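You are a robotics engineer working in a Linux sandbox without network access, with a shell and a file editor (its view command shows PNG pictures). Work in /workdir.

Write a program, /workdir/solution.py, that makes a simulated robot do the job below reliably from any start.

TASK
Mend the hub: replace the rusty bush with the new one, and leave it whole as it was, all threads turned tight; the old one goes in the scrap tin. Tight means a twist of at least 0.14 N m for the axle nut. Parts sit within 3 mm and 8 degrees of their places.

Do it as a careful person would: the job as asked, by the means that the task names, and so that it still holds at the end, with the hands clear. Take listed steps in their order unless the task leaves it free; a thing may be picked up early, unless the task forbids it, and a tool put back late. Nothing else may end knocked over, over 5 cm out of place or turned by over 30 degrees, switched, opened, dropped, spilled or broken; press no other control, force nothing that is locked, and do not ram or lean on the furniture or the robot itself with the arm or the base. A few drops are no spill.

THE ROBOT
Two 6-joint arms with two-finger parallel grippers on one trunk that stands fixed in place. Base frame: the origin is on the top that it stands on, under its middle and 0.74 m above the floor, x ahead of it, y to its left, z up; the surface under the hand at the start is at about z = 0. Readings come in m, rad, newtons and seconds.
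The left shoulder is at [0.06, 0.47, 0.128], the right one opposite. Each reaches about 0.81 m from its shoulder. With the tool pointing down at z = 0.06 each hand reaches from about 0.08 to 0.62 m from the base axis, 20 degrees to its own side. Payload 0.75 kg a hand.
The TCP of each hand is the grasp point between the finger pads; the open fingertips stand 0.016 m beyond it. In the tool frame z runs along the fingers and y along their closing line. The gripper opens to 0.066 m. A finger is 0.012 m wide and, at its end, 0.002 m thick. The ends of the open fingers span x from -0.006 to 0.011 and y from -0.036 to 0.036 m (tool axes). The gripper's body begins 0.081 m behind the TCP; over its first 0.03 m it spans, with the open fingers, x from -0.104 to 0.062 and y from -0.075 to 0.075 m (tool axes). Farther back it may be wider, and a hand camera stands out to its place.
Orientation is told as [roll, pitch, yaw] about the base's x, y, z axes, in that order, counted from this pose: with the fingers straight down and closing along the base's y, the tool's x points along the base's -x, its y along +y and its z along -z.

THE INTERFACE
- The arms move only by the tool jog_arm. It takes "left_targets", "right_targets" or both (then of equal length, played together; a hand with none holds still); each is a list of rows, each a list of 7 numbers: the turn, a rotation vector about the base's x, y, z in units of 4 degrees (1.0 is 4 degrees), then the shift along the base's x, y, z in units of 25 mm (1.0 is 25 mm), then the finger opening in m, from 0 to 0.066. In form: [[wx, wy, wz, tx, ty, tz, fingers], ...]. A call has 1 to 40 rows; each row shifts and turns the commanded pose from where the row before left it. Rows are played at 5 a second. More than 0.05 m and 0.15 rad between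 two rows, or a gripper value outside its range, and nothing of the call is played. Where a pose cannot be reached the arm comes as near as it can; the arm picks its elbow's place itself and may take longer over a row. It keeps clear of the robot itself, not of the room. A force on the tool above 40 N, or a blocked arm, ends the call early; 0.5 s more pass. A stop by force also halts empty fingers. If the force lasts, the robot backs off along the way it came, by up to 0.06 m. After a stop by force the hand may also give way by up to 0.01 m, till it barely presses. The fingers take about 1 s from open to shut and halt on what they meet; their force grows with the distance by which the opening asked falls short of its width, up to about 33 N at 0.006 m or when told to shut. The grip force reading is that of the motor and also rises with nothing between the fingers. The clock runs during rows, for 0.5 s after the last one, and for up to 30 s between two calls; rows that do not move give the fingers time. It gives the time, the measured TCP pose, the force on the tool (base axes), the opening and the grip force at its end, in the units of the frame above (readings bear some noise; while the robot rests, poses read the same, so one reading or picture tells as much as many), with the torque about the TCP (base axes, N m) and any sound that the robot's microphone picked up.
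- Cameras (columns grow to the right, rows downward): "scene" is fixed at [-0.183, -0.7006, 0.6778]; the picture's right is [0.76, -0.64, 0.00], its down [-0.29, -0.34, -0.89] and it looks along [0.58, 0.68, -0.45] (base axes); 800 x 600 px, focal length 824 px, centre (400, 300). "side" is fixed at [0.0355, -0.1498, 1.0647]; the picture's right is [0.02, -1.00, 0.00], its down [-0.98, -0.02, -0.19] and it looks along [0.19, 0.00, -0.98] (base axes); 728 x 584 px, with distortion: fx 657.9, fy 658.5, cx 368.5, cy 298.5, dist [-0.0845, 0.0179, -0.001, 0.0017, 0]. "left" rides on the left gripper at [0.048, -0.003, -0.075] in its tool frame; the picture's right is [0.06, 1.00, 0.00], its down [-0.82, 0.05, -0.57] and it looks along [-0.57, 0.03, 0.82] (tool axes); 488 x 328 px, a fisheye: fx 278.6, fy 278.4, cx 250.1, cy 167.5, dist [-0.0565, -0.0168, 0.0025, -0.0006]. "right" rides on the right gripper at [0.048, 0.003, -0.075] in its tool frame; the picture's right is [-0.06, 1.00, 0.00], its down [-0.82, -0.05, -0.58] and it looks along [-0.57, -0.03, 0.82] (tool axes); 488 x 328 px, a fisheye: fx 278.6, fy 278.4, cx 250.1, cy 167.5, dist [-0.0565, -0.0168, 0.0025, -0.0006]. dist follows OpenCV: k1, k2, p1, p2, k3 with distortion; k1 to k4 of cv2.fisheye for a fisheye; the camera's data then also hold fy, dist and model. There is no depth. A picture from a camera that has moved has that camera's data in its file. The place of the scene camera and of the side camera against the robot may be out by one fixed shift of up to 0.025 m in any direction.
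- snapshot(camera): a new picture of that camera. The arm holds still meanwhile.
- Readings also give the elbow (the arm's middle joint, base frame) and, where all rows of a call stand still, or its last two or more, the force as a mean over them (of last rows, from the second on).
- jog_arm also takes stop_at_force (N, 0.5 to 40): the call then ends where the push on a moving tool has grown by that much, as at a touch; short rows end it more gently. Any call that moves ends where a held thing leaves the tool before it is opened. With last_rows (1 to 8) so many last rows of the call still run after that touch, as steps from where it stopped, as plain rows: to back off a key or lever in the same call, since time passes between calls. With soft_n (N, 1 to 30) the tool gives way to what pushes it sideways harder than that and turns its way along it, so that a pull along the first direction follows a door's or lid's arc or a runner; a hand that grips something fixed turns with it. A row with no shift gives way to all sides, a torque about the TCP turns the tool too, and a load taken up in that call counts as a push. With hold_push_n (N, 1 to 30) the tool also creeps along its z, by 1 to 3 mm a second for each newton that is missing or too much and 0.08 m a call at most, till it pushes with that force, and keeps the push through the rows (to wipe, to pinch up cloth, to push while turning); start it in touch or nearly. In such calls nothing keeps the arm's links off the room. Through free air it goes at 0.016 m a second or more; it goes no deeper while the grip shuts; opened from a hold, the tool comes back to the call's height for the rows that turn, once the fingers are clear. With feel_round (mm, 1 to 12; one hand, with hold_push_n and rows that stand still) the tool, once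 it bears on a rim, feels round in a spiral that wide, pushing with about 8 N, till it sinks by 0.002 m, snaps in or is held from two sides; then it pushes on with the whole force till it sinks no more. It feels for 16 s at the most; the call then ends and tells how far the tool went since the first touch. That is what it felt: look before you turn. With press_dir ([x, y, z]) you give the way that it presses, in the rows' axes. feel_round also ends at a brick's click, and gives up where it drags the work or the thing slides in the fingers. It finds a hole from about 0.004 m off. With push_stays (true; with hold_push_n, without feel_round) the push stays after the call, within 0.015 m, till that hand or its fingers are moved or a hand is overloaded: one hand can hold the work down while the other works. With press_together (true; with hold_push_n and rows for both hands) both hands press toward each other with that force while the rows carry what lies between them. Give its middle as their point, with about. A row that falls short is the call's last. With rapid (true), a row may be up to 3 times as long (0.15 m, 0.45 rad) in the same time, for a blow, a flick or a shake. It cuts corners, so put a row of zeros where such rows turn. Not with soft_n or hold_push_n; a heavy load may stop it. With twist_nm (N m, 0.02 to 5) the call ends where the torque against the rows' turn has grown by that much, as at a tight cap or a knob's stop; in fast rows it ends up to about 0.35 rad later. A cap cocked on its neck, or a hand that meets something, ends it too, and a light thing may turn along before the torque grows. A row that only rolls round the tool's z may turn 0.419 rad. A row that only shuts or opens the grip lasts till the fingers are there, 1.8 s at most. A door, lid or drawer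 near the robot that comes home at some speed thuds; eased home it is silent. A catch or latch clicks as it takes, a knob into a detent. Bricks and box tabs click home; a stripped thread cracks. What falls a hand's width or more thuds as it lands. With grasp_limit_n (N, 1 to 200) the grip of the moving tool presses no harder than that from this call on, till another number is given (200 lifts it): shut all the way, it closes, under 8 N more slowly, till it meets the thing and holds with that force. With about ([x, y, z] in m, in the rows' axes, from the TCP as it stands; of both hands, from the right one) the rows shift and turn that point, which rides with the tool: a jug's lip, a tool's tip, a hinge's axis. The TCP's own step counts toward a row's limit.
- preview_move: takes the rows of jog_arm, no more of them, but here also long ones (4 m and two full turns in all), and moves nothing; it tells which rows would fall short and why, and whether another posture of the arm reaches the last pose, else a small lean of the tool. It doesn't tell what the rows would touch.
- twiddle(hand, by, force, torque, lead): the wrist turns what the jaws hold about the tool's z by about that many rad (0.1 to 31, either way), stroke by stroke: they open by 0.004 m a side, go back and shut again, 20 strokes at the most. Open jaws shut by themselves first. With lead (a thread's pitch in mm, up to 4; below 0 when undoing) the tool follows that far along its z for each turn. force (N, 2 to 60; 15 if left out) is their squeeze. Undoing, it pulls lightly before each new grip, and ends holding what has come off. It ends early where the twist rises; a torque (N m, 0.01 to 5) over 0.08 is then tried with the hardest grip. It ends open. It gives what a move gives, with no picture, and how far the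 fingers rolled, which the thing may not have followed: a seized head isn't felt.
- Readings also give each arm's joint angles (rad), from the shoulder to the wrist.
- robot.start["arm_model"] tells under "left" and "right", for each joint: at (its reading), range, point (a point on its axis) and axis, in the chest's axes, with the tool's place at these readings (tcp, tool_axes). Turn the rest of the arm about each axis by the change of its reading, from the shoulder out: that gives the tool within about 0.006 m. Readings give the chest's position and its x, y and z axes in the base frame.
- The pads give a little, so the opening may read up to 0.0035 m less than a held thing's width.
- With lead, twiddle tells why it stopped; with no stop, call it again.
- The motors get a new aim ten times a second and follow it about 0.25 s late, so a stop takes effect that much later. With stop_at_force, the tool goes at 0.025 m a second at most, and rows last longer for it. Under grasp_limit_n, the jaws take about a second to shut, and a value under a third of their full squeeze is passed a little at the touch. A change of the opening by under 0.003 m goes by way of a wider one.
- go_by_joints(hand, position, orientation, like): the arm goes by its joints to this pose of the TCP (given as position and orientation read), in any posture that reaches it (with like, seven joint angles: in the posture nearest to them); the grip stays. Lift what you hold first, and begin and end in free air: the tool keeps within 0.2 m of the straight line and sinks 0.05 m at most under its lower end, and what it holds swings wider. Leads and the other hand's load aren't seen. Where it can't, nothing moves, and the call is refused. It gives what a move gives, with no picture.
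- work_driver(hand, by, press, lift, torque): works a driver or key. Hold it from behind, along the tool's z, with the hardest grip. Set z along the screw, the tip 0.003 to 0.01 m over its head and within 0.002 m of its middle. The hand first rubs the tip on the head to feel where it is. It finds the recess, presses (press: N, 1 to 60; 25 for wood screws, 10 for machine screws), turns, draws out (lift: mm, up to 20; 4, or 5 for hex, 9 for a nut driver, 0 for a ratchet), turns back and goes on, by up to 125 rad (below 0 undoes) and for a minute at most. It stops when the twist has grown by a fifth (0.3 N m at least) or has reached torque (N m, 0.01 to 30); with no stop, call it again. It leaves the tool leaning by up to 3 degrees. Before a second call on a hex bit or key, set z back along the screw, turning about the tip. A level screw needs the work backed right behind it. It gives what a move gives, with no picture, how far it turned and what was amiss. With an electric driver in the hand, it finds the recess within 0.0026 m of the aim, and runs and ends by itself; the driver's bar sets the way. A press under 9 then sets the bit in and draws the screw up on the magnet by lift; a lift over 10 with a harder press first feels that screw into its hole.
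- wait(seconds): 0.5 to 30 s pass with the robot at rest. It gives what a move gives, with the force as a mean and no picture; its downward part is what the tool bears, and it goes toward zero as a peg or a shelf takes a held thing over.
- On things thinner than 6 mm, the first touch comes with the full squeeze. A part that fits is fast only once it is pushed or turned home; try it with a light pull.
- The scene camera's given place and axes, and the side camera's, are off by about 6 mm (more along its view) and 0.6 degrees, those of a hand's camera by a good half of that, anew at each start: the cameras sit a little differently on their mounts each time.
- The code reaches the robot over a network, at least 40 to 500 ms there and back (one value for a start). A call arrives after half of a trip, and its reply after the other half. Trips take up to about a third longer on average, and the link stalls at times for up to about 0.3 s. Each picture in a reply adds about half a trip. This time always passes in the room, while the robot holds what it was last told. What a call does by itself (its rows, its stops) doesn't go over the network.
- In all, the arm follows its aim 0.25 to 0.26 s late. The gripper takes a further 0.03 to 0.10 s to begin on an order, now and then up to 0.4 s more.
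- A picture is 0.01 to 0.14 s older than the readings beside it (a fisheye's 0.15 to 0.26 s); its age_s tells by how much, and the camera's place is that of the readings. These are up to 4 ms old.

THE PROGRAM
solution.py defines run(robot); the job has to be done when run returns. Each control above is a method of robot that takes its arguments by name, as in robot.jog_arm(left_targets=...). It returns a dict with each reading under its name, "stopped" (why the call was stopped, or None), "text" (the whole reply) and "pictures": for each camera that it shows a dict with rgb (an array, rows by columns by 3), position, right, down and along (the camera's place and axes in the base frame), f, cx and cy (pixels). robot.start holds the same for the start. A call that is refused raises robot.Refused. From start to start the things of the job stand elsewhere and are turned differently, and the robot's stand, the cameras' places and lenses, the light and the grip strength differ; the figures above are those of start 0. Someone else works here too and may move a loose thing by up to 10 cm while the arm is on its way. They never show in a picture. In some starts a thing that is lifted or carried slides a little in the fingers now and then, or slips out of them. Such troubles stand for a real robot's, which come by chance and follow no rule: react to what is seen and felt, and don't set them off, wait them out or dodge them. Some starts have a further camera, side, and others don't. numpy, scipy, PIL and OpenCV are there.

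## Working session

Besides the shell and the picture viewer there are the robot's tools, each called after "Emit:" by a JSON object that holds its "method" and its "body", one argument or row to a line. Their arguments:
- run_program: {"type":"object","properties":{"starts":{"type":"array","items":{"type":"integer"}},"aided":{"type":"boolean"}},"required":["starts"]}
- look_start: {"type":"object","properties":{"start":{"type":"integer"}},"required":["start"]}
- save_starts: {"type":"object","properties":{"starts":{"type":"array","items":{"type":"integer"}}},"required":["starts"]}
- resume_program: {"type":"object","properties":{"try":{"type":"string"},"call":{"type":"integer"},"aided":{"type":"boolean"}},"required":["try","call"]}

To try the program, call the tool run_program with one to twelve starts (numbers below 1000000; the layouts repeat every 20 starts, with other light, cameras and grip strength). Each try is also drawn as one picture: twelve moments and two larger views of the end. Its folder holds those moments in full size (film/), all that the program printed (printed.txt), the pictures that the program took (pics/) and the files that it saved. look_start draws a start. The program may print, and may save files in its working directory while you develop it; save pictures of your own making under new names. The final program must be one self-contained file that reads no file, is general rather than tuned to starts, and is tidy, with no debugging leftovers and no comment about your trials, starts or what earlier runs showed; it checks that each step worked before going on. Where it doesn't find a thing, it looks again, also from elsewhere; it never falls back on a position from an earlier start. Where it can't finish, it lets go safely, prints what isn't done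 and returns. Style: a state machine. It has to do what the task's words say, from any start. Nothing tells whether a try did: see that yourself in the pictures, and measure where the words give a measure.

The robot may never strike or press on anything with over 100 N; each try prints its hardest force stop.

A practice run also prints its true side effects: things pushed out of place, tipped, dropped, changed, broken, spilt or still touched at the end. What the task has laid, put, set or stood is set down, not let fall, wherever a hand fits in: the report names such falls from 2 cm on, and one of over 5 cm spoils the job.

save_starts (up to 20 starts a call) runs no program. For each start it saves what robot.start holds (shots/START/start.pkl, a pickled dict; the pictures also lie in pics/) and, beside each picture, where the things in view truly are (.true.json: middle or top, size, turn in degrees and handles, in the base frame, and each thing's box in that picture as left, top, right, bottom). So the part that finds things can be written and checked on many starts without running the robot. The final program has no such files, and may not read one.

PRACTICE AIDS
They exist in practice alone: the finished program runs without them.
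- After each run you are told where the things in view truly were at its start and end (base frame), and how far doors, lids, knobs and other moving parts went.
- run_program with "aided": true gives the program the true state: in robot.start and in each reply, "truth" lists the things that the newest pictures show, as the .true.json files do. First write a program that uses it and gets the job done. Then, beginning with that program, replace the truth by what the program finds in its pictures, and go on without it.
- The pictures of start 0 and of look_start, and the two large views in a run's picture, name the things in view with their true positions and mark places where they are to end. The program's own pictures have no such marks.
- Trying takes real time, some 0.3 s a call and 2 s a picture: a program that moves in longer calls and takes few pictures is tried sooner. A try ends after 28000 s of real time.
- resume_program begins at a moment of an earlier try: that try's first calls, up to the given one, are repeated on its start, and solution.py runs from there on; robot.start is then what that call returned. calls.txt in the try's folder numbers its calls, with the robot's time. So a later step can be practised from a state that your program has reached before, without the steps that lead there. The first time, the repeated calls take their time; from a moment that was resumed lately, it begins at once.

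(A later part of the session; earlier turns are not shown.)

Emit:
{"method": "run_program", "body": {
  "starts": [145,146,147,148,149,150,151,152,153,154,157,160]
}}

```text
start 145: the program ran to its end; ended at 974 s after 502 calls; force stops 0; side effects: none; picture: runs/047_start145/film.png
truly, at the start (base frame, m): rear wheel hub middle [0.341, -0.02, 0.083], turned -75.0 degrees; bush middle [0.211, -0.053, 0.024], turned -110.0 degrees; gold sprocket middle [0.341, -0.02, 0.105], turned -75.0 degrees; axle spacer middle [0.341, -0.02, 0.132], turned -75.0 degrees; axle nut middle [0.341, -0.02, 0.144], turned -75.0 degrees; tin top [0.368, 0.2, 0.016], turned -88.0 degrees; scrap tin middle [0.368, 0.2, 0.027], turned -88.0 degrees; grey job board middle [0.343, 0.015, 0.01], turned -88.0 degrees; rear hub leaflet middle [0.607, 0.046, 0.133], turned -92.0 degrees
truly, at the end (base frame, m): rear wheel hub middle [0.342, -0.02, 0.083], turned -75.0 degrees; bush middle [0.309, -0.002, 0.09], turned -64.0 degrees; bush middle [0.324, -0.052, 0.09], turned -74.0 degrees; gold sprocket middle [0.342, -0.019, 0.105], turned -74.0 degrees; axle spacer middle [0.342, -0.019, 0.132], turned 67.0 degrees; axle nut middle [0.342, -0.02, 0.144], turned 146.0 degrees; rusty bush middle [0.37, 0.197, 0.028], turned -61.0 degrees; tin top [0.368, 0.201, 0.016], turned -88.0 degrees; brake pad carton middle [0.285, -0.48, 0.011], turned -90.0 degrees; spark plug carton middle [0.215, -0.48, 0.012], turned -90.0 degrees; orange t-shirt middle [0.458, 0.448, 0.044], its own corners (two of the hem, then the upper outer ends) [[0.552, 0.456, 0.003], [0.448, 0.429, 0.002], [0.539, 0.576, 0.012], [0.527, 0.388, 0.001]], the middle of its top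 edge [0.348, 0.479, 0.005], 12% lying open; fork seal carton middle [0.368, -0.48, 0.01], turned -90.0 degrees; green flat box left back ear middle [0.264, -0.589, 0.002], turned to 0.0 degrees (shut 90.0, open 0.0); scrap tin middle [0.368, 0.201, 0.027], turned -88.0 degrees; green flat box left side middle [0.159, -0.589, 0.002], turned to 0.0 degrees (shut 90.0, open 0.0); green flat box left lid wing middle [0.368, -0.599, 0.002], turned to 0.0 degrees (shut 90.0, open 0.0)
truly, parts that move: green flat box left back ear turns from 90 (shut) to 0 (open) degrees: 0 at the start, 0 to 0 on the way, 0 at the end; green flat box left lid wing turns from 90 (shut) to 0 (open) degrees: 0 at the start, 0 to 0 on the way, 0 at the end; green flat box left side turns from 90 (shut) to 0 (open) degrees: 0 at the start, 0 to 0 on the way, 0 at the end; green flat box back wall turns from 90 (shut) to 0 (open) degrees: -0 at the start, -0 to -0 on the way, -0 at the end; green flat box lid turns from 90 (shut) to 0 (open) degrees: 0 at the start, 0 to 0 on the way, 0 at the end; green flat box lid flap turns from 90 (shut) to 0 (open) degrees: 0 at the start, 0 to 0 on the way, 0 at the end; green flat box front wall turns from 90 (shut) to 0 (open) degrees: -0 at the start, -0 to -0 on the way, -0 at the end

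start 146: the program ran to its end; ended at 991 s after 461 calls; force stops 0; side effects: none; picture: runs/047_start146/film.png
truly, at the start (base frame, m): rear wheel hub middle [0.3, 0.013, 0.083], turned -82.0 degrees; bush middle [0.285, 0.267, 0.024], turned -51.0 degrees; gold sprocket middle [0.3, 0.013, 0.105], turned -82.0 degrees; axle spacer middle [0.3, 0.013, 0.132], turned -82.0 degrees; axle nut middle [0.3, 0.013, 0.144], turned -82.0 degrees; tin top [0.176, 0.196, 0.013], turned -7.0 degrees; brake pad carton middle [0.285, -0.48, 0.011], turned -90.0 degrees; fork seal carton middle [0.368, -0.48, 0.01], turned -90.0 degrees; scrap tin middle [0.175, 0.196, 0.023], turned -7.0 degrees; spark plug carton middle [0.215, -0.48, 0.012], turned -90.0 degrees; grey job board middle [0.338, 0.031, 0.01], turned -89.0 degrees; green flat box left back ear middle [0.264, -0.59, 0.002], turned to 0.0 degrees (shut 90.0, open 0.0); green flat box left lid wing middle [0.368, -0.6, 0.002], turned to 0.0 degrees (shut 90.0, open 0.0); green flat box left side middle [0.158, -0.589, 0.002], turned to 0.0 degrees (shut 90.0, open 0.0); rear hub leaflet middle [0.592, 0.03, 0.133], turned -90.0 degrees; orange t-shirt middle [0.458, 0.447, 0.044], its own corners (two of the hem, then the upper outer ends) [[0.552, 0.455, 0.003], [0.448, 0.429, 0.002], [0.539, 0.576, 0.012], [0.527, 0.388, 0.001]], the middle of its top edge [0.348, 0.479, 0.005], 12% lying open
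truly, at the end (base frame, m): rear wheel hub middle [0.3, 0.013, 0.083], turned -82.0 degrees; bush middle [0.271, 0.035, 0.09], turned -72.0 degrees; gold sprocket middle [0.3, 0.013, 0.105], turned -83.0 degrees; axle spacer middle [0.3, 0.013, 0.132], turned -88.0 degrees; axle nut middle [0.3, 0.013, 0.144], turned 161.0 degrees; rusty bush middle [0.141, 0.188, 0.021], turned -93.0 degrees; tin top [0.149, 0.189, 0.01], turned 1.0 degrees; brake pad carton middle [0.285, -0.48, 0.011], turned -90.0 degrees; orange t-shirt middle [0.458, 0.448, 0.044], its own corners (two of the hem, then the upper outer ends) [[0.552, 0.455, 0.003], [0.448, 0.429, 0.002], [0.539, 0.576, 0.012], [0.527, 0.388, 0.001]], the middle of its top edge [0.348, 0.479, 0.005], 12% lying open; spark plug carton middle [0.215, -0.48, 0.012], turned -90.0 degrees; fork seal carton middle [0.368, -0.48, 0.01], turned -90.0 degrees; green flat box left back ear middle [0.264, -0.59, 0.002], turned to 0.0 degrees (shut 90.0, open 0.0); green flat box left lid wing middle [0.368, -0.6, 0.002], turned to 0.0 degrees (shut 90.0, open 0.0); green flat box left side middle [0.158, -0.589, 0.002], turned to 0.0 degrees (shut 90.0, open 0.0); scrap tin middle [0.148, 0.189, 0.021], turned 1.0 degrees; green flat box left front ear middle [0.051, -0.589, 0.002], turned to -0.0 degrees (shut 90.0, open 0.0)
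truly, parts that move: green flat box left back ear turns from 90 (shut) to 0 (open) degrees: 0 at the start, 0 to 0 on the way, 0 at the end; green flat box left lid wing turns from 90 (shut) to 0 (open) degrees: 0 at the start, 0 to 0 on the way, 0 at the end; green flat box left side turns from 90 (shut) to 0 (open) degrees: 0 at the start, 0 to 0 on the way, 0 at the end; green flat box back wall turns from 90 (shut) to 0 (open) degrees: -0 at the start, -0 to -0 on the way, -0 at the end; green flat box lid turns from 90 (shut) to 0 (open) degrees: 0 at the start, 0 to 0 on the way, 0 at the end; green flat box left front ear turns from 90 (shut) to 0 (open) degrees: -0 at the start, -0 to -0 on the way, -0 at the end
[302] fit_spacer: the spacer is no longer where it was

start 147: the program ran to its end; ended at 1135 s after 496 calls; force stops 0; side effects: none; picture: runs/047_start147/film.png
truly, at the start (base frame, m): rear wheel hub middle [0.356, 0.051, 0.083], turned -110.0 degrees; bush middle [0.171, 0.182, 0.013], turned 91.0 degrees; gold sprocket middle [0.356, 0.051, 0.105], turned -110.0 degrees; axle spacer middle [0.356, 0.051, 0.132], turned -110.0 degrees; axle nut middle [0.356, 0.051, 0.144], turned -110.0 degrees; tin top [0.358, 0.241, 0.016], turned -109.0 degrees; scrap tin middle [0.358, 0.241, 0.027], turned -109.0 degrees; brake pad carton middle [0.285, -0.43, 0.011], turned -90.0 degrees; grey job board middle [0.34, 0.1, 0.01], turned -90.0 degrees; fork seal carton middle [0.368, -0.43, 0.01], turned -90.0 degrees; spark plug carton middle [0.215, -0.43, 0.012], turned -90.0 degrees; green flat box left back ear middle [0.264, -0.54, 0.002], turned to 0.0 degrees (shut 90.0, open 0.0); green flat box left lid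 wing middle [0.368, -0.55, 0.002], turned to 0.0 degrees (shut 90.0, open 0.0); green flat box left side middle [0.158, -0.539, 0.002], turned to 0.0 degrees (shut 90.0, open 0.0); green flat box back wall middle [0.264, -0.66, 0.002], turned to -0.0 degrees (shut 90.0, open 0.0); green flat box lid middle [0.365, -0.66, 0.002], turned to 0.0 degrees (shut 90.0, open 0.0)
truly, at the end (base frame, m): rear wheel hub middle [0.356, 0.049, 0.083], turned -110.0 degrees; bush middle [0.34, 0.083, 0.09], turned 1.0 degrees; gold sprocket middle [0.356, 0.049, 0.105], turned -109.0 degrees; axle spacer middle [0.356, 0.05, 0.132], turned -100.0 degrees; axle nut middle [0.356, 0.049, 0.144], turned 100.0 degrees; rusty bush middle [0.353, 0.238, 0.028], turned -98.0 degrees; tin top [0.358, 0.24, 0.016], turned -109.0 degrees; brake pad carton middle [0.285, -0.43, 0.011], turned -90.0 degrees; spark plug carton middle [0.215, -0.43, 0.012], turned -90.0 degrees; fork seal carton middle [0.368, -0.43, 0.01], turned -90.0 degrees; orange t-shirt middle [0.458, 0.498, 0.04], its own corners (two of the hem, then the upper outer ends) [[0.552, 0.505, 0.002], [0.448, 0.48, 0.002], [0.538, 0.627, 0.012], [0.528, 0.438, 0.001]], the middle of its top edge [0.348, 0.531, 0.004], 12% lying open; scrap tin middle [0.358, 0.24, 0.027], turned -109.0 degrees; green flat box left back ear middle [0.264, -0.54, 0.002], turned to 0.0 degrees (shut 90.0, open 0.0); green flat box left lid wing middle [0.368, -0.55, 0.002], turned to 0.0 degrees (shut 90.0, open 0.0); green flat box left side middle [0.158, -0.539, 0.002], turned to 0.0 degrees (shut 90.0, open 0.0); green flat box back wall middle [0.264, -0.66, 0.002], turned to -0.0 degrees (shut 90.0, open 0.0)
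truly, parts that move: green flat box left back ear turns from 90 (shut) to 0 (open) degrees: 0 at the start, 0 to 0 on the way, 0 at the end; green flat box left lid wing turns from 90 (shut) to 0 (open) degrees: 0 at the start, 0 to 0 on the way, 0 at the end; green flat box left side turns from 90 (shut) to 0 (open) degrees: 0 at the start, 0 to 0 on the way, 0 at the end; green flat box back wall turns from 90 (shut) to 0 (open) degrees: -0 at the start, -0 to -0 on the way, -0 at the end; green flat box lid turns from 90 (shut) to 0 (open) degrees: 0 at the start, 0 to 0 on the way, 0 at the end; green flat box lid flap turns from 90 (shut) to 0 (open) degrees: 0 at the start, 0 to 0 on the way, 0 at the end; green flat box front wall turns from 90 (shut) to 0 (open) degrees: -0 at the start, -0 to -0 on the way, -0 at the end

start 148: the program ran to its end; ended at 925 s after 442 calls; force stops 0; side effects: none; picture: runs/047_start148/film.png
truly, at the start (base frame, m): rear wheel hub middle [0.355, -0.09, 0.083], turned -122.0 degrees; bush middle [0.174, 0.105, 0.012], turned -157.0 degrees; gold sprocket middle [0.355, -0.09, 0.105], turned -122.0 degrees; axle spacer middle [0.355, -0.09, 0.132], turned -122.0 degrees; axle nut middle [0.355, -0.09, 0.144], turned -122.0 degrees; tin top [0.381, 0.196, 0.016], turned -91.0 degrees; grey job board middle [0.347, 0.012, 0.01], turned -91.0 degrees; scrap tin middle [0.381, 0.196, 0.027], turned -91.0 degrees; rear hub leaflet middle [0.61, 0.053, 0.133], turned -91.0 degrees; brake pad carton middle [0.285, -0.48, 0.011], turned -90.0 degrees; fork seal carton middle [0.368, -0.48, 0.01], turned -90.0 degrees; spark plug carton middle [0.215, -0.48, 0.012], turned -90.0 degrees
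truly, at the end (base frame, m): rear wheel hub middle [0.355, -0.09, 0.083], turned -122.0 degrees; bush middle [0.363, -0.126, 0.09], turned -122.0 degrees; bush middle [0.391, -0.081, 0.09], turned -122.0 degrees; bush middle [0.346, -0.054, 0.09], turned -150.0 degrees; bush middle [0.319, -0.098, 0.09], turned -122.0 degrees; gold sprocket middle [0.354, -0.09, 0.105], turned -122.0 degrees; axle spacer middle [0.354, -0.09, 0.132], turned -122.0 degrees; axle nut middle [0.355, -0.09, 0.144], turned 80.0 degrees; rusty bush middle [0.385, 0.191, 0.028], turned -99.0 degrees; tin top [0.381, 0.196, 0.016], turned -91.0 degrees; brake pad carton middle [0.285, -0.48, 0.011], turned -90.0 degrees; spark plug carton middle [0.215, -0.48, 0.012], turned -90.0 degrees; fork seal carton middle [0.368, -0.48, 0.01], turned -90.0 degrees; orange t-shirt middle [0.458, 0.448, 0.044], its own corners (two of the hem, then the upper outer ends) [[0.552, 0.456, 0.003], [0.448, 0.429, 0.002], [0.539, 0.576, 0.012], [0.527, 0.388, 0.001]], the middle of its top edge [0.348, 0.479, 0.005], 12% lying open; green flat box left back ear middle [0.264, -0.589, 0.002], turned to 0.0 degrees (shut 90.0, open 0.0); scrap tin middle [0.381, 0.196, 0.027], turned -91.0 degrees
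truly, parts that move: green flat box left back ear turns from 90 (shut) to 0 (open) degrees: 0 at the start, 0 to 0 on the way, 0 at the end; green flat box left lid wing turns from 90 (shut) to 0 (open) degrees: 0 at the start, 0 to 0 on the way, 0 at the end; green flat box left side turns from 90 (shut) to 0 (open) degrees: 0 at the start, 0 to 0 on the way, 0 at the end; green flat box left front ear turns from 90 (shut) to 0 (open) degrees: -0 at the start, -0 to -0 on the way, -0 at the end; green flat box back wall turns from 90 (shut) to 0 (open) degrees: -0 at the start, -0 to -0 on the way, -0 at the end

start 149: the program ran to its end; ended at 857 s after 441 calls; force stops 0; side effects: none; picture: runs/047_start149/film.png
truly, at the start (base frame, m): rear wheel hub middle [0.316, -0.028, 0.083], turned -112.0 degrees; bush middle [0.215, 0.121, 0.024], turned -57.0 degrees; gold sprocket middle [0.316, -0.028, 0.105], turned -112.0 degrees; axle spacer middle [0.316, -0.028, 0.132], turned -112.0 degrees; axle nut middle [0.316, -0.028, 0.144], turned -112.0 degrees; tin top [0.372, 0.189, 0.016], turned -93.0 degrees; scrap tin middle [0.372, 0.189, 0.027], turned -93.0 degrees; grey job board middle [0.332, 0.006, 0.01], turned -93.0 degrees; rear hub leaflet middle [0.611, 0.03, 0.133], turned -89.0 degrees
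truly, at the end (base frame, m): rear wheel hub middle [0.316, -0.027, 0.083], turned -112.0 degrees; bush middle [0.33, -0.061, 0.09], turned -112.0 degrees; bush middle [0.35, -0.013, 0.09], turned -112.0 degrees; bush middle [0.301, 0.007, 0.09], turned -45.0 degrees; bush middle [0.282, -0.042, 0.09], turned -112.0 degrees; gold sprocket middle [0.316, -0.027, 0.105], turned -112.0 degrees; axle spacer middle [0.316, -0.027, 0.132], turned -113.0 degrees; axle nut middle [0.316, -0.027, 0.144], turned 30.0 degrees; rusty bush middle [0.377, 0.187, 0.028], turned -92.0 degrees; tin top [0.373, 0.189, 0.016], turned -93.0 degrees; brake pad carton middle [0.285, -0.48, 0.011], turned -90.0 degrees; spark plug carton middle [0.215, -0.48, 0.012], turned -90.0 degrees; orange t-shirt middle [0.458, 0.448, 0.044], its own corners (two of the hem, then the upper outer ends) [[0.552, 0.456, 0.003], [0.448, 0.429, 0.002], [0.539, 0.576, 0.012], [0.527, 0.388, 0.001]], the middle of its top edge [0.348, 0.479, 0.005], 12% lying open; fork seal carton middle [0.368, -0.48, 0.01], turned -90.0 degrees; green flat box left back ear middle [0.264, -0.589, 0.002], turned to 0.0 degrees (shut 90.0, open 0.0); scrap tin middle [0.373, 0.189, 0.027], turned -93.0 degrees
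truly, parts that move: green flat box left back ear turns from 90 (shut) to 0 (open) degrees: 0 at the start, 0 to 0 on the way, 0 at the end; green flat box left lid wing turns from 90 (shut) to 0 (open) degrees: 0 at the start, 0 to 0 on the way, 0 at the end; green flat box left side turns from 90 (shut) to 0 (open) degrees: 0 at the start, 0 to 0 on the way, 0 at the end; green flat box left front ear turns from 90 (shut) to 0 (open) degrees: -0 at the start, -0 to -0 on the way, -0 at the end; green flat box back wall turns from 90 (shut) to 0 (open) degrees: -0 at the start, -0 to -0 on the way, -0 at the end

start 150: the program ran to its end; ended at 982 s after 439 calls; force stops 0; side effects: none; picture: runs/047_start150/film.png
truly, at the start (base frame, m): rear wheel hub middle [0.371, 0.008, 0.083], turned -86.0 degrees; bush middle [0.161, 0.229, 0.012], turned 23.0 degrees; bush middle [0.347, -0.02, 0.09], turned -86.0 degrees; gold sprocket middle [0.371, 0.008, 0.105], turned -86.0 degrees; axle spacer middle [0.371, 0.008, 0.132], turned -86.0 degrees; axle nut middle [0.371, 0.008, 0.144], turned -86.0 degrees; tin top [0.189, 0.069, 0.013], turned -90.0 degrees; scrap tin middle [0.187, 0.069, 0.023], turned -90.0 degrees; grey job board middle [0.34, 0.08, 0.01], turned -90.0 degrees; rear hub leaflet middle [0.6, 0.095, 0.133], turned -90.0 degrees
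truly, at the end (base frame, m): rear wheel hub middle [0.371, 0.008, 0.083], turned -86.0 degrees; bush middle [0.343, 0.032, 0.09], turned 37.0 degrees; bush middle [0.347, -0.02, 0.09], turned -86.0 degrees; gold sprocket middle [0.371, 0.008, 0.105], turned -86.0 degrees; axle spacer middle [0.371, 0.008, 0.132], turned -82.0 degrees; axle nut middle [0.371, 0.008, 0.144], turned 156.0 degrees; rusty bush middle [0.154, 0.071, 0.016], turned -108.0 degrees; tin top [0.162, 0.071, 0.004], turned -90.0 degrees; brake pad carton middle [0.285, -0.43, 0.011], turned -90.0 degrees; spark plug carton middle [0.215, -0.43, 0.012], turned -90.0 degrees; fork seal carton middle [0.368, -0.43, 0.01], turned -90.0 degrees; orange t-shirt middle [0.458, 0.497, 0.044], its own corners (two of the hem, then the upper outer ends) [[0.552, 0.505, 0.003], [0.448, 0.479, 0.002], [0.539, 0.626, 0.012], [0.527, 0.438, 0.001]], the middle of its top edge [0.348, 0.529, 0.005], 12% lying open; green flat box left back ear middle [0.264, -0.54, 0.002], turned to 0.0 degrees (shut 90.0, open 0.0); green flat box left side middle [0.158, -0.539, 0.002], turned to 0.0 degrees (shut 90.0, open 0.0); green flat box left lid wing middle [0.368, -0.55, 0.002], turned to 0.0 degrees (shut 90.0, open 0.0); green flat box back wall middle [0.264, -0.66, 0.002], turned to -0.0 degrees (shut 90.0, open 0.0)
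truly, parts that move: green flat box left back ear turns from 90 (shut) to 0 (open) degrees: 0 at the start, 0 to 0 on the way, 0 at the end; green flat box left lid wing turns from 90 (shut) to 0 (open) degrees: 0 at the start, 0 to 0 on the way, 0 at the end; green flat box left side turns from 90 (shut) to 0 (open) degrees: 0 at the start, 0 to 0 on the way, 0 at the end; green flat box back wall turns from 90 (shut) to 0 (open) degrees: -0 at the start, -0 to -0 on the way, -0 at the end; green flat box lid turns from 90 (shut) to 0 (open) degrees: 0 at the start, 0 to 0 on the way, 0 at the end

start 151: the program ran to its end; ended at 1050 s after 453 calls; force stops 0; side effects: none; picture: runs/047_start151/film.png
truly, at the start (base frame, m): rear wheel hub middle [0.337, 0.005, 0.083], turned -94.0 degrees; bush middle [0.214, 0.14, 0.024], turned -87.0 degrees; gold sprocket middle [0.337, 0.005, 0.105], turned -94.0 degrees; axle spacer middle [0.337, 0.005, 0.132], turned -94.0 degrees; axle nut middle [0.337, 0.005, 0.144], turned -94.0 degrees; tin top [0.287, 0.269, 0.016], turned 1.0 degrees; scrap tin middle [0.287, 0.269, 0.027], turned 1.0 degrees; grey job board middle [0.328, 0.026, 0.01], turned -91.0 degrees; rear hub leaflet middle [0.6, 0.051, 0.133], turned -92.0 degrees; orange t-shirt middle [0.458, 0.447, 0.044], its own corners (two of the hem, then the upper outer ends) [[0.552, 0.455, 0.003], [0.448, 0.429, 0.002], [0.539, 0.576, 0.012], [0.527, 0.388, 0.001]], the middle of its top edge [0.348, 0.479, 0.005], 12% lying open
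truly, at the end (base frame, m): rear wheel hub middle [0.337, 0.005, 0.083], turned -94.0 degrees; bush middle [0.314, 0.033, 0.09], turned -80.0 degrees; gold sprocket middle [0.338, 0.005, 0.105], turned -95.0 degrees; axle spacer middle [0.338, 0.004, 0.132], turned 126.0 degrees; axle nut middle [0.337, 0.005, 0.144], turned 105.0 degrees; rusty bush middle [0.285, 0.268, 0.028], turned -80.0 degrees; tin top [0.287, 0.269, 0.016], turned 1.0 degrees; brake pad carton middle [0.285, -0.48, 0.011], turned -90.0 degrees; spark plug carton middle [0.215, -0.48, 0.012], turned -90.0 degrees; fork seal carton middle [0.368, -0.48, 0.01], turned -90.0 degrees; scrap tin middle [0.287, 0.269, 0.027], turned 1.0 degrees; orange t-shirt middle [0.458, 0.447, 0.044], its own corners (two of the hem, then the upper outer ends) [[0.552, 0.455, 0.003], [0.448, 0.429, 0.002], [0.539, 0.576, 0.012], [0.527, 0.388, 0.001]], the middle of its top edge [0.348, 0.479, 0.005], 12% lying open; green flat box left back ear middle [0.264, -0.59, 0.002], turned to 0.0 degrees (shut 90.0, open 0.0); green flat box left side middle [0.158, -0.589, 0.002], turned to 0.0 degrees (shut 90.0, open 0.0); green flat box left lid wing middle [0.368, -0.6, 0.002], turned to 0.0 degrees (shut 90.0, open 0.0); green flat box left front ear middle [0.051, -0.589, 0.002], turned to -0.0 degrees (shut 90.0, open 0.0)
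truly, parts that move: green flat box left back ear turns from 90 (shut) to 0 (open) degrees: 0 at the start, 0 to 0 on the way, 0 at the end; green flat box left lid wing turns from 90 (shut) to 0 (open) degrees: 0 at the start, 0 to 0 on the way, 0 at the end; green flat box left side turns from 90 (shut) to 0 (open) degrees: 0 at the start, 0 to 0 on the way, 0 at the end; green flat box left front ear turns from 90 (shut) to 0 (open) degrees: -0 at the start, -0 to -0 on the way, -0 at the end; green flat box back wall turns from 90 (shut) to 0 (open) degrees: -0 at the start, -0 to -0 on the way, -0 at the end; green flat box lid turns from 90 (shut) to 0 (open) degrees: 0 at the start, 0 to 0 on the way, 0 at the end; green flat box lid flap turns from 90 (shut) to 0 (open) degrees: 0 at the start, 0 to 0 on the way, 0 at the end

start 152: the program ran to its end; ended at 973 s after 459 calls; force stops 0; side effects: none; picture: runs/047_start152/film.png
truly, at the start (base frame, m): rear wheel hub middle [0.36, 0.05, 0.083], turned -96.0 degrees; bush middle [0.243, -0.029, 0.024], turned 34.0 degrees; gold sprocket middle [0.36, 0.05, 0.105], turned -96.0 degrees; axle spacer middle [0.36, 0.05, 0.132], turned -96.0 degrees; axle nut middle [0.36, 0.05, 0.144], turned -96.0 degrees; tin top [0.372, 0.198, 0.016], turned -92.0 degrees; brake pad carton middle [0.285, -0.48, 0.011], turned -90.0 degrees; fork seal carton middle [0.368, -0.48, 0.01], turned -90.0 degrees; spark plug carton middle [0.215, -0.48, 0.012], turned -90.0 degrees; scrap tin middle [0.372, 0.198, 0.027], turned -92.0 degrees; green flat box left back ear middle [0.264, -0.59, 0.002], turned to 0.0 degrees (shut 90.0, open 0.0); green flat box left lid wing middle [0.368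, -0.6, 0.002], turned to 0.0 degrees (shut 90.0, open 0.0); green flat box left side middle [0.158, -0.589, 0.002], turned to 0.0 degrees (shut 90.0, open 0.0); grey job board middle [0.334, 0.014, 0.01], turned -92.0 degrees; green flat box back wall middle [0.264, -0.71, 0.002], turned to -0.0 degrees (shut 90.0, open 0.0); green flat box lid middle [0.365, -0.71, 0.002], turned to 0.0 degrees (shut 90.0, open 0.0)
truly, at the end (base frame, m): rear wheel hub middle [0.36, 0.05, 0.083], turned -96.0 degrees; bush middle [0.337, 0.078, 0.09], turned 46.0 degrees; gold sprocket middle [0.361, 0.05, 0.105], turned -96.0 degrees; axle spacer middle [0.361, 0.049, 0.132], turned -96.0 degrees; axle nut middle [0.36, 0.05, 0.144], turned 87.0 degrees; rusty bush middle [0.371, 0.195, 0.028], turned -78.0 degrees; tin top [0.372, 0.198, 0.016], turned -92.0 degrees; brake pad carton middle [0.285, -0.48, 0.011], turned -90.0 degrees; spark plug carton middle [0.215, -0.48, 0.012], turned -90.0 degrees; fork seal carton middle [0.368, -0.48, 0.01], turned -90.0 degrees; orange t-shirt middle [0.458, 0.447, 0.044], its own corners (two of the hem, then the upper outer ends) [[0.552, 0.455, 0.003], [0.448, 0.429, 0.002], [0.539, 0.576, 0.012], [0.527, 0.388, 0.001]], the middle of its top edge [0.348, 0.479, 0.005], 12% lying open; green flat box left back ear middle [0.264, -0.59, 0.002], turned to 0.0 degrees (shut 90.0, open 0.0); scrap tin middle [0.372, 0.198, 0.027], turned -92.0 degrees; green flat box left lid wing middle [0.368, -0.6, 0.002], turned to 0.0 degrees (shut 90.0, open 0.0); green flat box left side middle [0.158, -0.589, 0.002], turned to 0.0 degrees (shut 90.0, open 0.0); green flat box left front ear middle [0.051, -0.589, 0.002], turned to -0.0 degrees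 (shut 90.0, open 0.0)
truly, parts that move: green flat box left back ear turns from 90 (shut) to 0 (open) degrees: 0 at the start, 0 to 0 on the way, 0 at the end; green flat box left lid wing turns from 90 (shut) to 0 (open) degrees: 0 at the start, 0 to 0 on the way, 0 at the end; green flat box left side turns from 90 (shut) to 0 (open) degrees: 0 at the start, 0 to 0 on the way, 0 at the end; green flat box back wall turns from 90 (shut) to 0 (open) degrees: -0 at the start, -0 to -0 on the way, -0 at the end; green flat box lid turns from 90 (shut) to 0 (open) degrees: 0 at the start, 0 to 0 on the way, 0 at the end; green flat box left front ear turns from 90 (shut) to 0 (open) degrees: -0 at the start, -0 to -0 on the way, -0 at the end
[346] fit_nut: the axle nut is no longer where it was

start 153: the program ran to its end; ended at 885 s after 448 calls; force stops 0; side effects: none; picture: runs/047_start153/film.png
truly, at the start (base frame, m): rear wheel hub middle [0.321, 0.059, 0.083], turned -94.0 degrees; bush middle [0.256, 0.188, 0.024], turned 72.0 degrees; gold sprocket middle [0.321, 0.059, 0.105], turned -94.0 degrees; axle spacer middle [0.321, 0.059, 0.132], turned -94.0 degrees; axle nut middle [0.321, 0.059, 0.144], turned -94.0 degrees; tin top [0.349, 0.226, 0.016], turned 104.0 degrees; scrap tin middle [0.349, 0.226, 0.027], turned 104.0 degrees; grey job board middle [0.345, 0.027, 0.01], turned -89.0 degrees; orange t-shirt middle [0.458, 0.448, 0.044], its own corners (two of the hem, then the upper outer ends) [[0.552, 0.456, 0.003], [0.448, 0.429, 0.002], [0.539, 0.576, 0.012], [0.527, 0.388, 0.001]], the middle of its top edge [0.348, 0.479, 0.005], 12% lying open; rear hub leaflet middle [0.609, 0.025, 0.133], turned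 -90.0 degrees
truly, at the end (base frame, m): rear wheel hub middle [0.321, 0.059, 0.083], turned -94.0 degrees; bush middle [0.297, 0.087, 0.09], turned 68.0 degrees; gold sprocket middle [0.322, 0.059, 0.104], turned -94.0 degrees; axle spacer middle [0.321, 0.058, 0.132], turned -93.0 degrees; axle nut middle [0.321, 0.059, 0.144], turned 56.0 degrees; rusty bush middle [0.352, 0.223, 0.028], turned -80.0 degrees; tin top [0.35, 0.225, 0.016], turned 104.0 degrees; brake pad carton middle [0.285, -0.48, 0.011], turned -90.0 degrees; orange t-shirt middle [0.458, 0.448, 0.044], its own corners (two of the hem, then the upper outer ends) [[0.552, 0.456, 0.003], [0.448, 0.429, 0.002], [0.539, 0.576, 0.012], [0.527, 0.388, 0.001]], the middle of its top edge [0.348, 0.479, 0.005], 12% lying open; spark plug carton middle [0.215, -0.48, 0.012], turned -90.0 degrees; fork seal carton middle [0.368, -0.48, 0.01], turned -90.0 degrees; scrap tin middle [0.35, 0.225, 0.027], turned 104.0 degrees; green flat box left back ear middle [0.264, -0.589, 0.002], turned to 0.0 degrees (shut 90.0, open 0.0); green flat box left side middle [0.159, -0.589, 0.002], turned to 0.0 degrees (shut 90.0, open 0.0); green flat box left lid wing middle [0.368, -0.599, 0.002], turned to 0.0 degrees (shut 90.0, open 0.0); green flat box left front ear middle [0.051, -0.589, 0.002], turned to -0.0 degrees (shut 90.0, open 0.0)
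truly, parts that move: green flat box left back ear turns from 90 (shut) to 0 (open) degrees: 0 at the start, 0 to 0 on the way, 0 at the end; green flat box left lid wing turns from 90 (shut) to 0 (open) degrees: 0 at the start, 0 to 0 on the way, 0 at the end; green flat box left side turns from 90 (shut) to 0 (open) degrees: 0 at the start, 0 to 0 on the way, 0 at the end; green flat box back wall turns from 90 (shut) to 0 (open) degrees: -0 at the start, -0 to -0 on the way, -0 at the end; green flat box lid turns from 90 (shut) to 0 (open) degrees: 0 at the start, 0 to 0 on the way, 0 at the end; green flat box left front ear turns from 90 (shut) to 0 (open) degrees: -0 at the start, -0 to -0 on the way, -0 at the end
[338] fit_nut: the axle nut is no longer where it was

start 154: the program ran to its end; ended at 871 s after 470 calls; force stops 0; side effects: none; picture: runs/047_start154/film.png
truly, at the start (base frame, m): rear wheel hub middle [0.316, -0.073, 0.083], turned -99.0 degrees; bush middle [0.254, 0.079, 0.024], turned -39.0 degrees; gold sprocket middle [0.316, -0.073, 0.105], turned -99.0 degrees; axle spacer middle [0.316, -0.073, 0.132], turned -99.0 degrees; axle nut middle [0.316, -0.073, 0.144], turned -99.0 degrees; tin top [0.37, 0.212, 0.016], turned -91.0 degrees; scrap tin middle [0.37, 0.212, 0.027], turned -91.0 degrees; grey job board middle [0.337, 0.028, 0.01], turned -91.0 degrees; rear hub leaflet middle [0.594, 0.014, 0.133], turned -90.0 degrees; brake pad carton middle [0.285, -0.48, 0.011], turned -90.0 degrees; fork seal carton middle [0.368, -0.48, 0.01], turned -90.0 degrees; spark plug carton middle [0.215, -0.48, 0.012], turned -90.0 degrees
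truly, at the end (base frame, m): rear wheel hub middle [0.317, -0.072, 0.083], turned -99.0 degrees; bush middle [0.339, -0.102, 0.09], turned -98.0 degrees; bush middle [0.347, -0.05, 0.09], turned -99.0 degrees; bush middle [0.295, -0.042, 0.09], turned -39.0 degrees; bush middle [0.287, -0.094, 0.09], turned -99.0 degrees; gold sprocket middle [0.317, -0.072, 0.105], turned -98.0 degrees; axle spacer middle [0.317, -0.072, 0.132], turned -99.0 degrees; axle nut middle [0.317, -0.072, 0.144], turned -7.0 degrees; rusty bush middle [0.376, 0.218, 0.028], turned -78.0 degrees; tin top [0.371, 0.212, 0.016], turned -91.0 degrees; brake pad carton middle [0.285, -0.48, 0.011], turned -90.0 degrees; spark plug carton middle [0.215, -0.48, 0.012], turned -90.0 degrees; fork seal carton middle [0.368, -0.48, 0.01], turned -90.0 degrees; orange t-shirt middle [0.458, 0.448, 0.044], its own corners (two of the hem, then the upper outer ends) [[0.552, 0.456, 0.003], [0.448, 0.429, 0.002], [0.539, 0.576, 0.012], [0.527, 0.388, 0.001]], the middle of its top edge [0.348, 0.479, 0.005], 12% lying open; green flat box left back ear middle [0.264, -0.589, 0.002], turned to 0.0 degrees (shut 90.0, open 0.0); scrap tin middle [0.371, 0.212, 0.027], turned -91.0 degrees
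truly, parts that move: green flat box left back ear turns from 90 (shut) to 0 (open) degrees: 0 at the start, 0 to 0 on the way, 0 at the end; green flat box left lid wing turns from 90 (shut) to 0 (open) degrees: 0 at the start, 0 to 0 on the way, 0 at the end; green flat box left side turns from 90 (shut) to 0 (open) degrees: 0 at the start, 0 to 0 on the way, 0 at the end; green flat box left front ear turns from 90 (shut) to 0 (open) degrees: -0 at the start, -0 to -0 on the way, -0 at the end; green flat box back wall turns from 90 (shut) to 0 (open) degrees: -0 at the start, -0 to -0 on the way, -0 at the end; green flat box lid turns from 90 (shut) to 0 (open) degrees: 0 at the start, 0 to 0 on the way, 0 at the end; green flat box lid flap turns from 90 (shut) to 0 (open) degrees: 0 at the start, 0 to 0 on the way, 0 at the end

start 157: the program ran to its end; ended at 1027 s after 444 calls; force stops 0; side effects: none; picture: runs/047_start157/film.png
truly, at the start (base frame, m): rear wheel hub middle [0.311, -0.017, 0.083], turned -82.0 degrees; bush middle [0.359, 0.249, 0.024], turned -12.0 degrees; gold sprocket middle [0.311, -0.017, 0.105], turned -82.0 degrees; axle spacer middle [0.311, -0.017, 0.132], turned -82.0 degrees; axle nut middle [0.311, -0.017, 0.144], turned -82.0 degrees; tin top [0.166, 0.254, 0.011], turned -99.0 degrees; grey job board middle [0.333, 0.077, 0.01], turned -91.0 degrees; scrap tin middle [0.164, 0.254, 0.022], turned -99.0 degrees; rear hub leaflet middle [0.602, 0.153, 0.133], turned -91.0 degrees
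truly, at the end (base frame, m): rear wheel hub middle [0.311, -0.017, 0.083], turned -82.0 degrees; bush middle [0.341, -0.039, 0.09], turned -82.0 degrees; bush middle [0.333, 0.013, 0.09], turned -82.0 degrees; bush middle [0.282, 0.005, 0.09], turned -37.0 degrees; bush middle [0.289, -0.047, 0.09], turned -82.0 degrees; gold sprocket middle [0.311, -0.018, 0.105], turned -82.0 degrees; axle spacer middle [0.311, -0.017, 0.132], turned -97.0 degrees; axle nut middle [0.311, -0.017, 0.144], turned 148.0 degrees; rusty bush middle [0.153, 0.25, 0.021], turned -90.0 degrees; tin top [0.159, 0.248, 0.01], turned -92.0 degrees; brake pad carton middle [0.285, -0.43, 0.011], turned -90.0 degrees; spark plug carton middle [0.215, -0.43, 0.012], turned -90.0 degrees; fork seal carton middle [0.368, -0.43, 0.01], turned -90.0 degrees; orange t-shirt middle [0.458, 0.498, 0.044], its own corners (two of the hem, then the upper outer ends) [[0.552, 0.506, 0.003], [0.448, 0.479, 0.002], [0.539, 0.626, 0.012], [0.527, 0.438, 0.001]], the middle of its top edge [0.348, 0.529, 0.005], 12% lying open; green flat box left back ear middle [0.264, -0.539, 0.002], turned to 0.0 degrees (shut 90.0, open 0.0); green flat box left lid wing middle [0.368, -0.549, 0.002], turned to 0.0 degrees (shut 90.0, open 0.0)
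truly, parts that move: green flat box left back ear turns from 90 (shut) to 0 (open) degrees: 0 at the start, 0 to 0 on the way, 0 at the end; green flat box left lid wing turns from 90 (shut) to 0 (open) degrees: 0 at the start, 0 to 0 on the way, 0 at the end; green flat box left side turns from 90 (shut) to 0 (open) degrees: 0 at the start, 0 to 0 on the way, 0 at the end; green flat box back wall turns from 90 (shut) to 0 (open) degrees: -0 at the start, -0 to -0 on the way, -0 at the end; green flat box lid turns from 90 (shut) to 0 (open) degrees: 0 at the start, 0 to 0 on the way, 0 at the end

start 160: the program ran to its end; ended at 812 s after 430 calls; force stops 0; side effects: none; picture: runs/047_start160/film.png
truly, at the start (base frame, m): rear wheel hub middle [0.348, 0.057, 0.083], turned -115.0 degrees; bush middle [0.216, 0.268, 0.024], turned 24.0 degrees; gold sprocket middle [0.348, 0.057, 0.105], turned -115.0 degrees; axle spacer middle [0.348, 0.057, 0.132], turned -115.0 degrees; axle nut middle [0.348, 0.057, 0.144], turned -115.0 degrees; tin top [0.179, 0.095, 0.013], turned 112.0 degrees; grey job board middle [0.33, 0.045, 0.01], turned -90.0 degrees; scrap tin middle [0.178, 0.095, 0.024], turned 112.0 degrees; rear hub leaflet middle [0.596, 0.018, 0.133], turned -92.0 degrees; orange t-shirt middle [0.458, 0.447, 0.044], its own corners (two of the hem, then the upper outer ends) [[0.552, 0.455, 0.003], [0.448, 0.429, 0.002], [0.539, 0.576, 0.012], [0.527, 0.388, 0.001]], the middle of its top edge [0.348, 0.479, 0.005], 12% lying open
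truly, at the end (base frame, m): rear wheel hub middle [0.348, 0.056, 0.083], turned -115.0 degrees; bush middle [0.336, 0.091, 0.09], turned 20.0 degrees; gold sprocket middle [0.348, 0.056, 0.105], turned -115.0 degrees; axle spacer middle [0.348, 0.057, 0.132], turned -115.0 degrees; axle nut middle [0.348, 0.056, 0.144], turned 95.0 degrees; rusty bush middle [0.149, 0.115, 0.021], turned -142.0 degrees; tin top [0.155, 0.112, 0.01], turned 91.0 degrees; brake pad carton middle [0.285, -0.48, 0.011], turned -90.0 degrees; spark plug carton middle [0.215, -0.48, 0.012], turned -90.0 degrees; fork seal carton middle [0.368, -0.48, 0.01], turned -90.0 degrees; orange t-shirt middle [0.458, 0.447, 0.044], its own corners (two of the hem, then the upper outer ends) [[0.552, 0.455, 0.003], [0.448, 0.429, 0.002], [0.539, 0.576, 0.012], [0.527, 0.388, 0.001]], the middle of its top edge [0.348, 0.479, 0.005], 12% lying open; green flat box left back ear middle [0.264, -0.59, 0.002], turned to 0.0 degrees (shut 90.0, open 0.0); green flat box left lid wing middle [0.368, -0.6, 0.002], turned to 0.0 degrees (shut 90.0, open 0.0); green flat box left side middle [0.158, -0.589, 0.002], turned to 0.0 degrees (shut 90.0, open 0.0); green flat box left front ear middle [0.051, -0.589, 0.002], turned to -0.0 degrees (shut 90.0, open 0.0); green flat box back wall middle [0.264, -0.71, 0.002], turned to -0.0 degrees (shut 90.0, open 0.0)
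truly, parts that move: green flat box left back ear turns from 90 (shut) to 0 (open) degrees: 0 at the start, 0 to 0 on the way, 0 at the end; green flat box left lid wing turns from 90 (shut) to 0 (open) degrees: 0 at the start, 0 to 0 on the way, 0 at the end; green flat box left side turns from 90 (shut) to 0 (open) degrees: 0 at the start, 0 to 0 on the way, 0 at the end; green flat box left front ear turns from 90 (shut) to 0 (open) degrees: -0 at the start, -0 to -0 on the way, -0 at the end; green flat box back wall turns from 90 (shut) to 0 (open) degrees: -0 at the start, -0 to -0 on the way, -0 at the end
```

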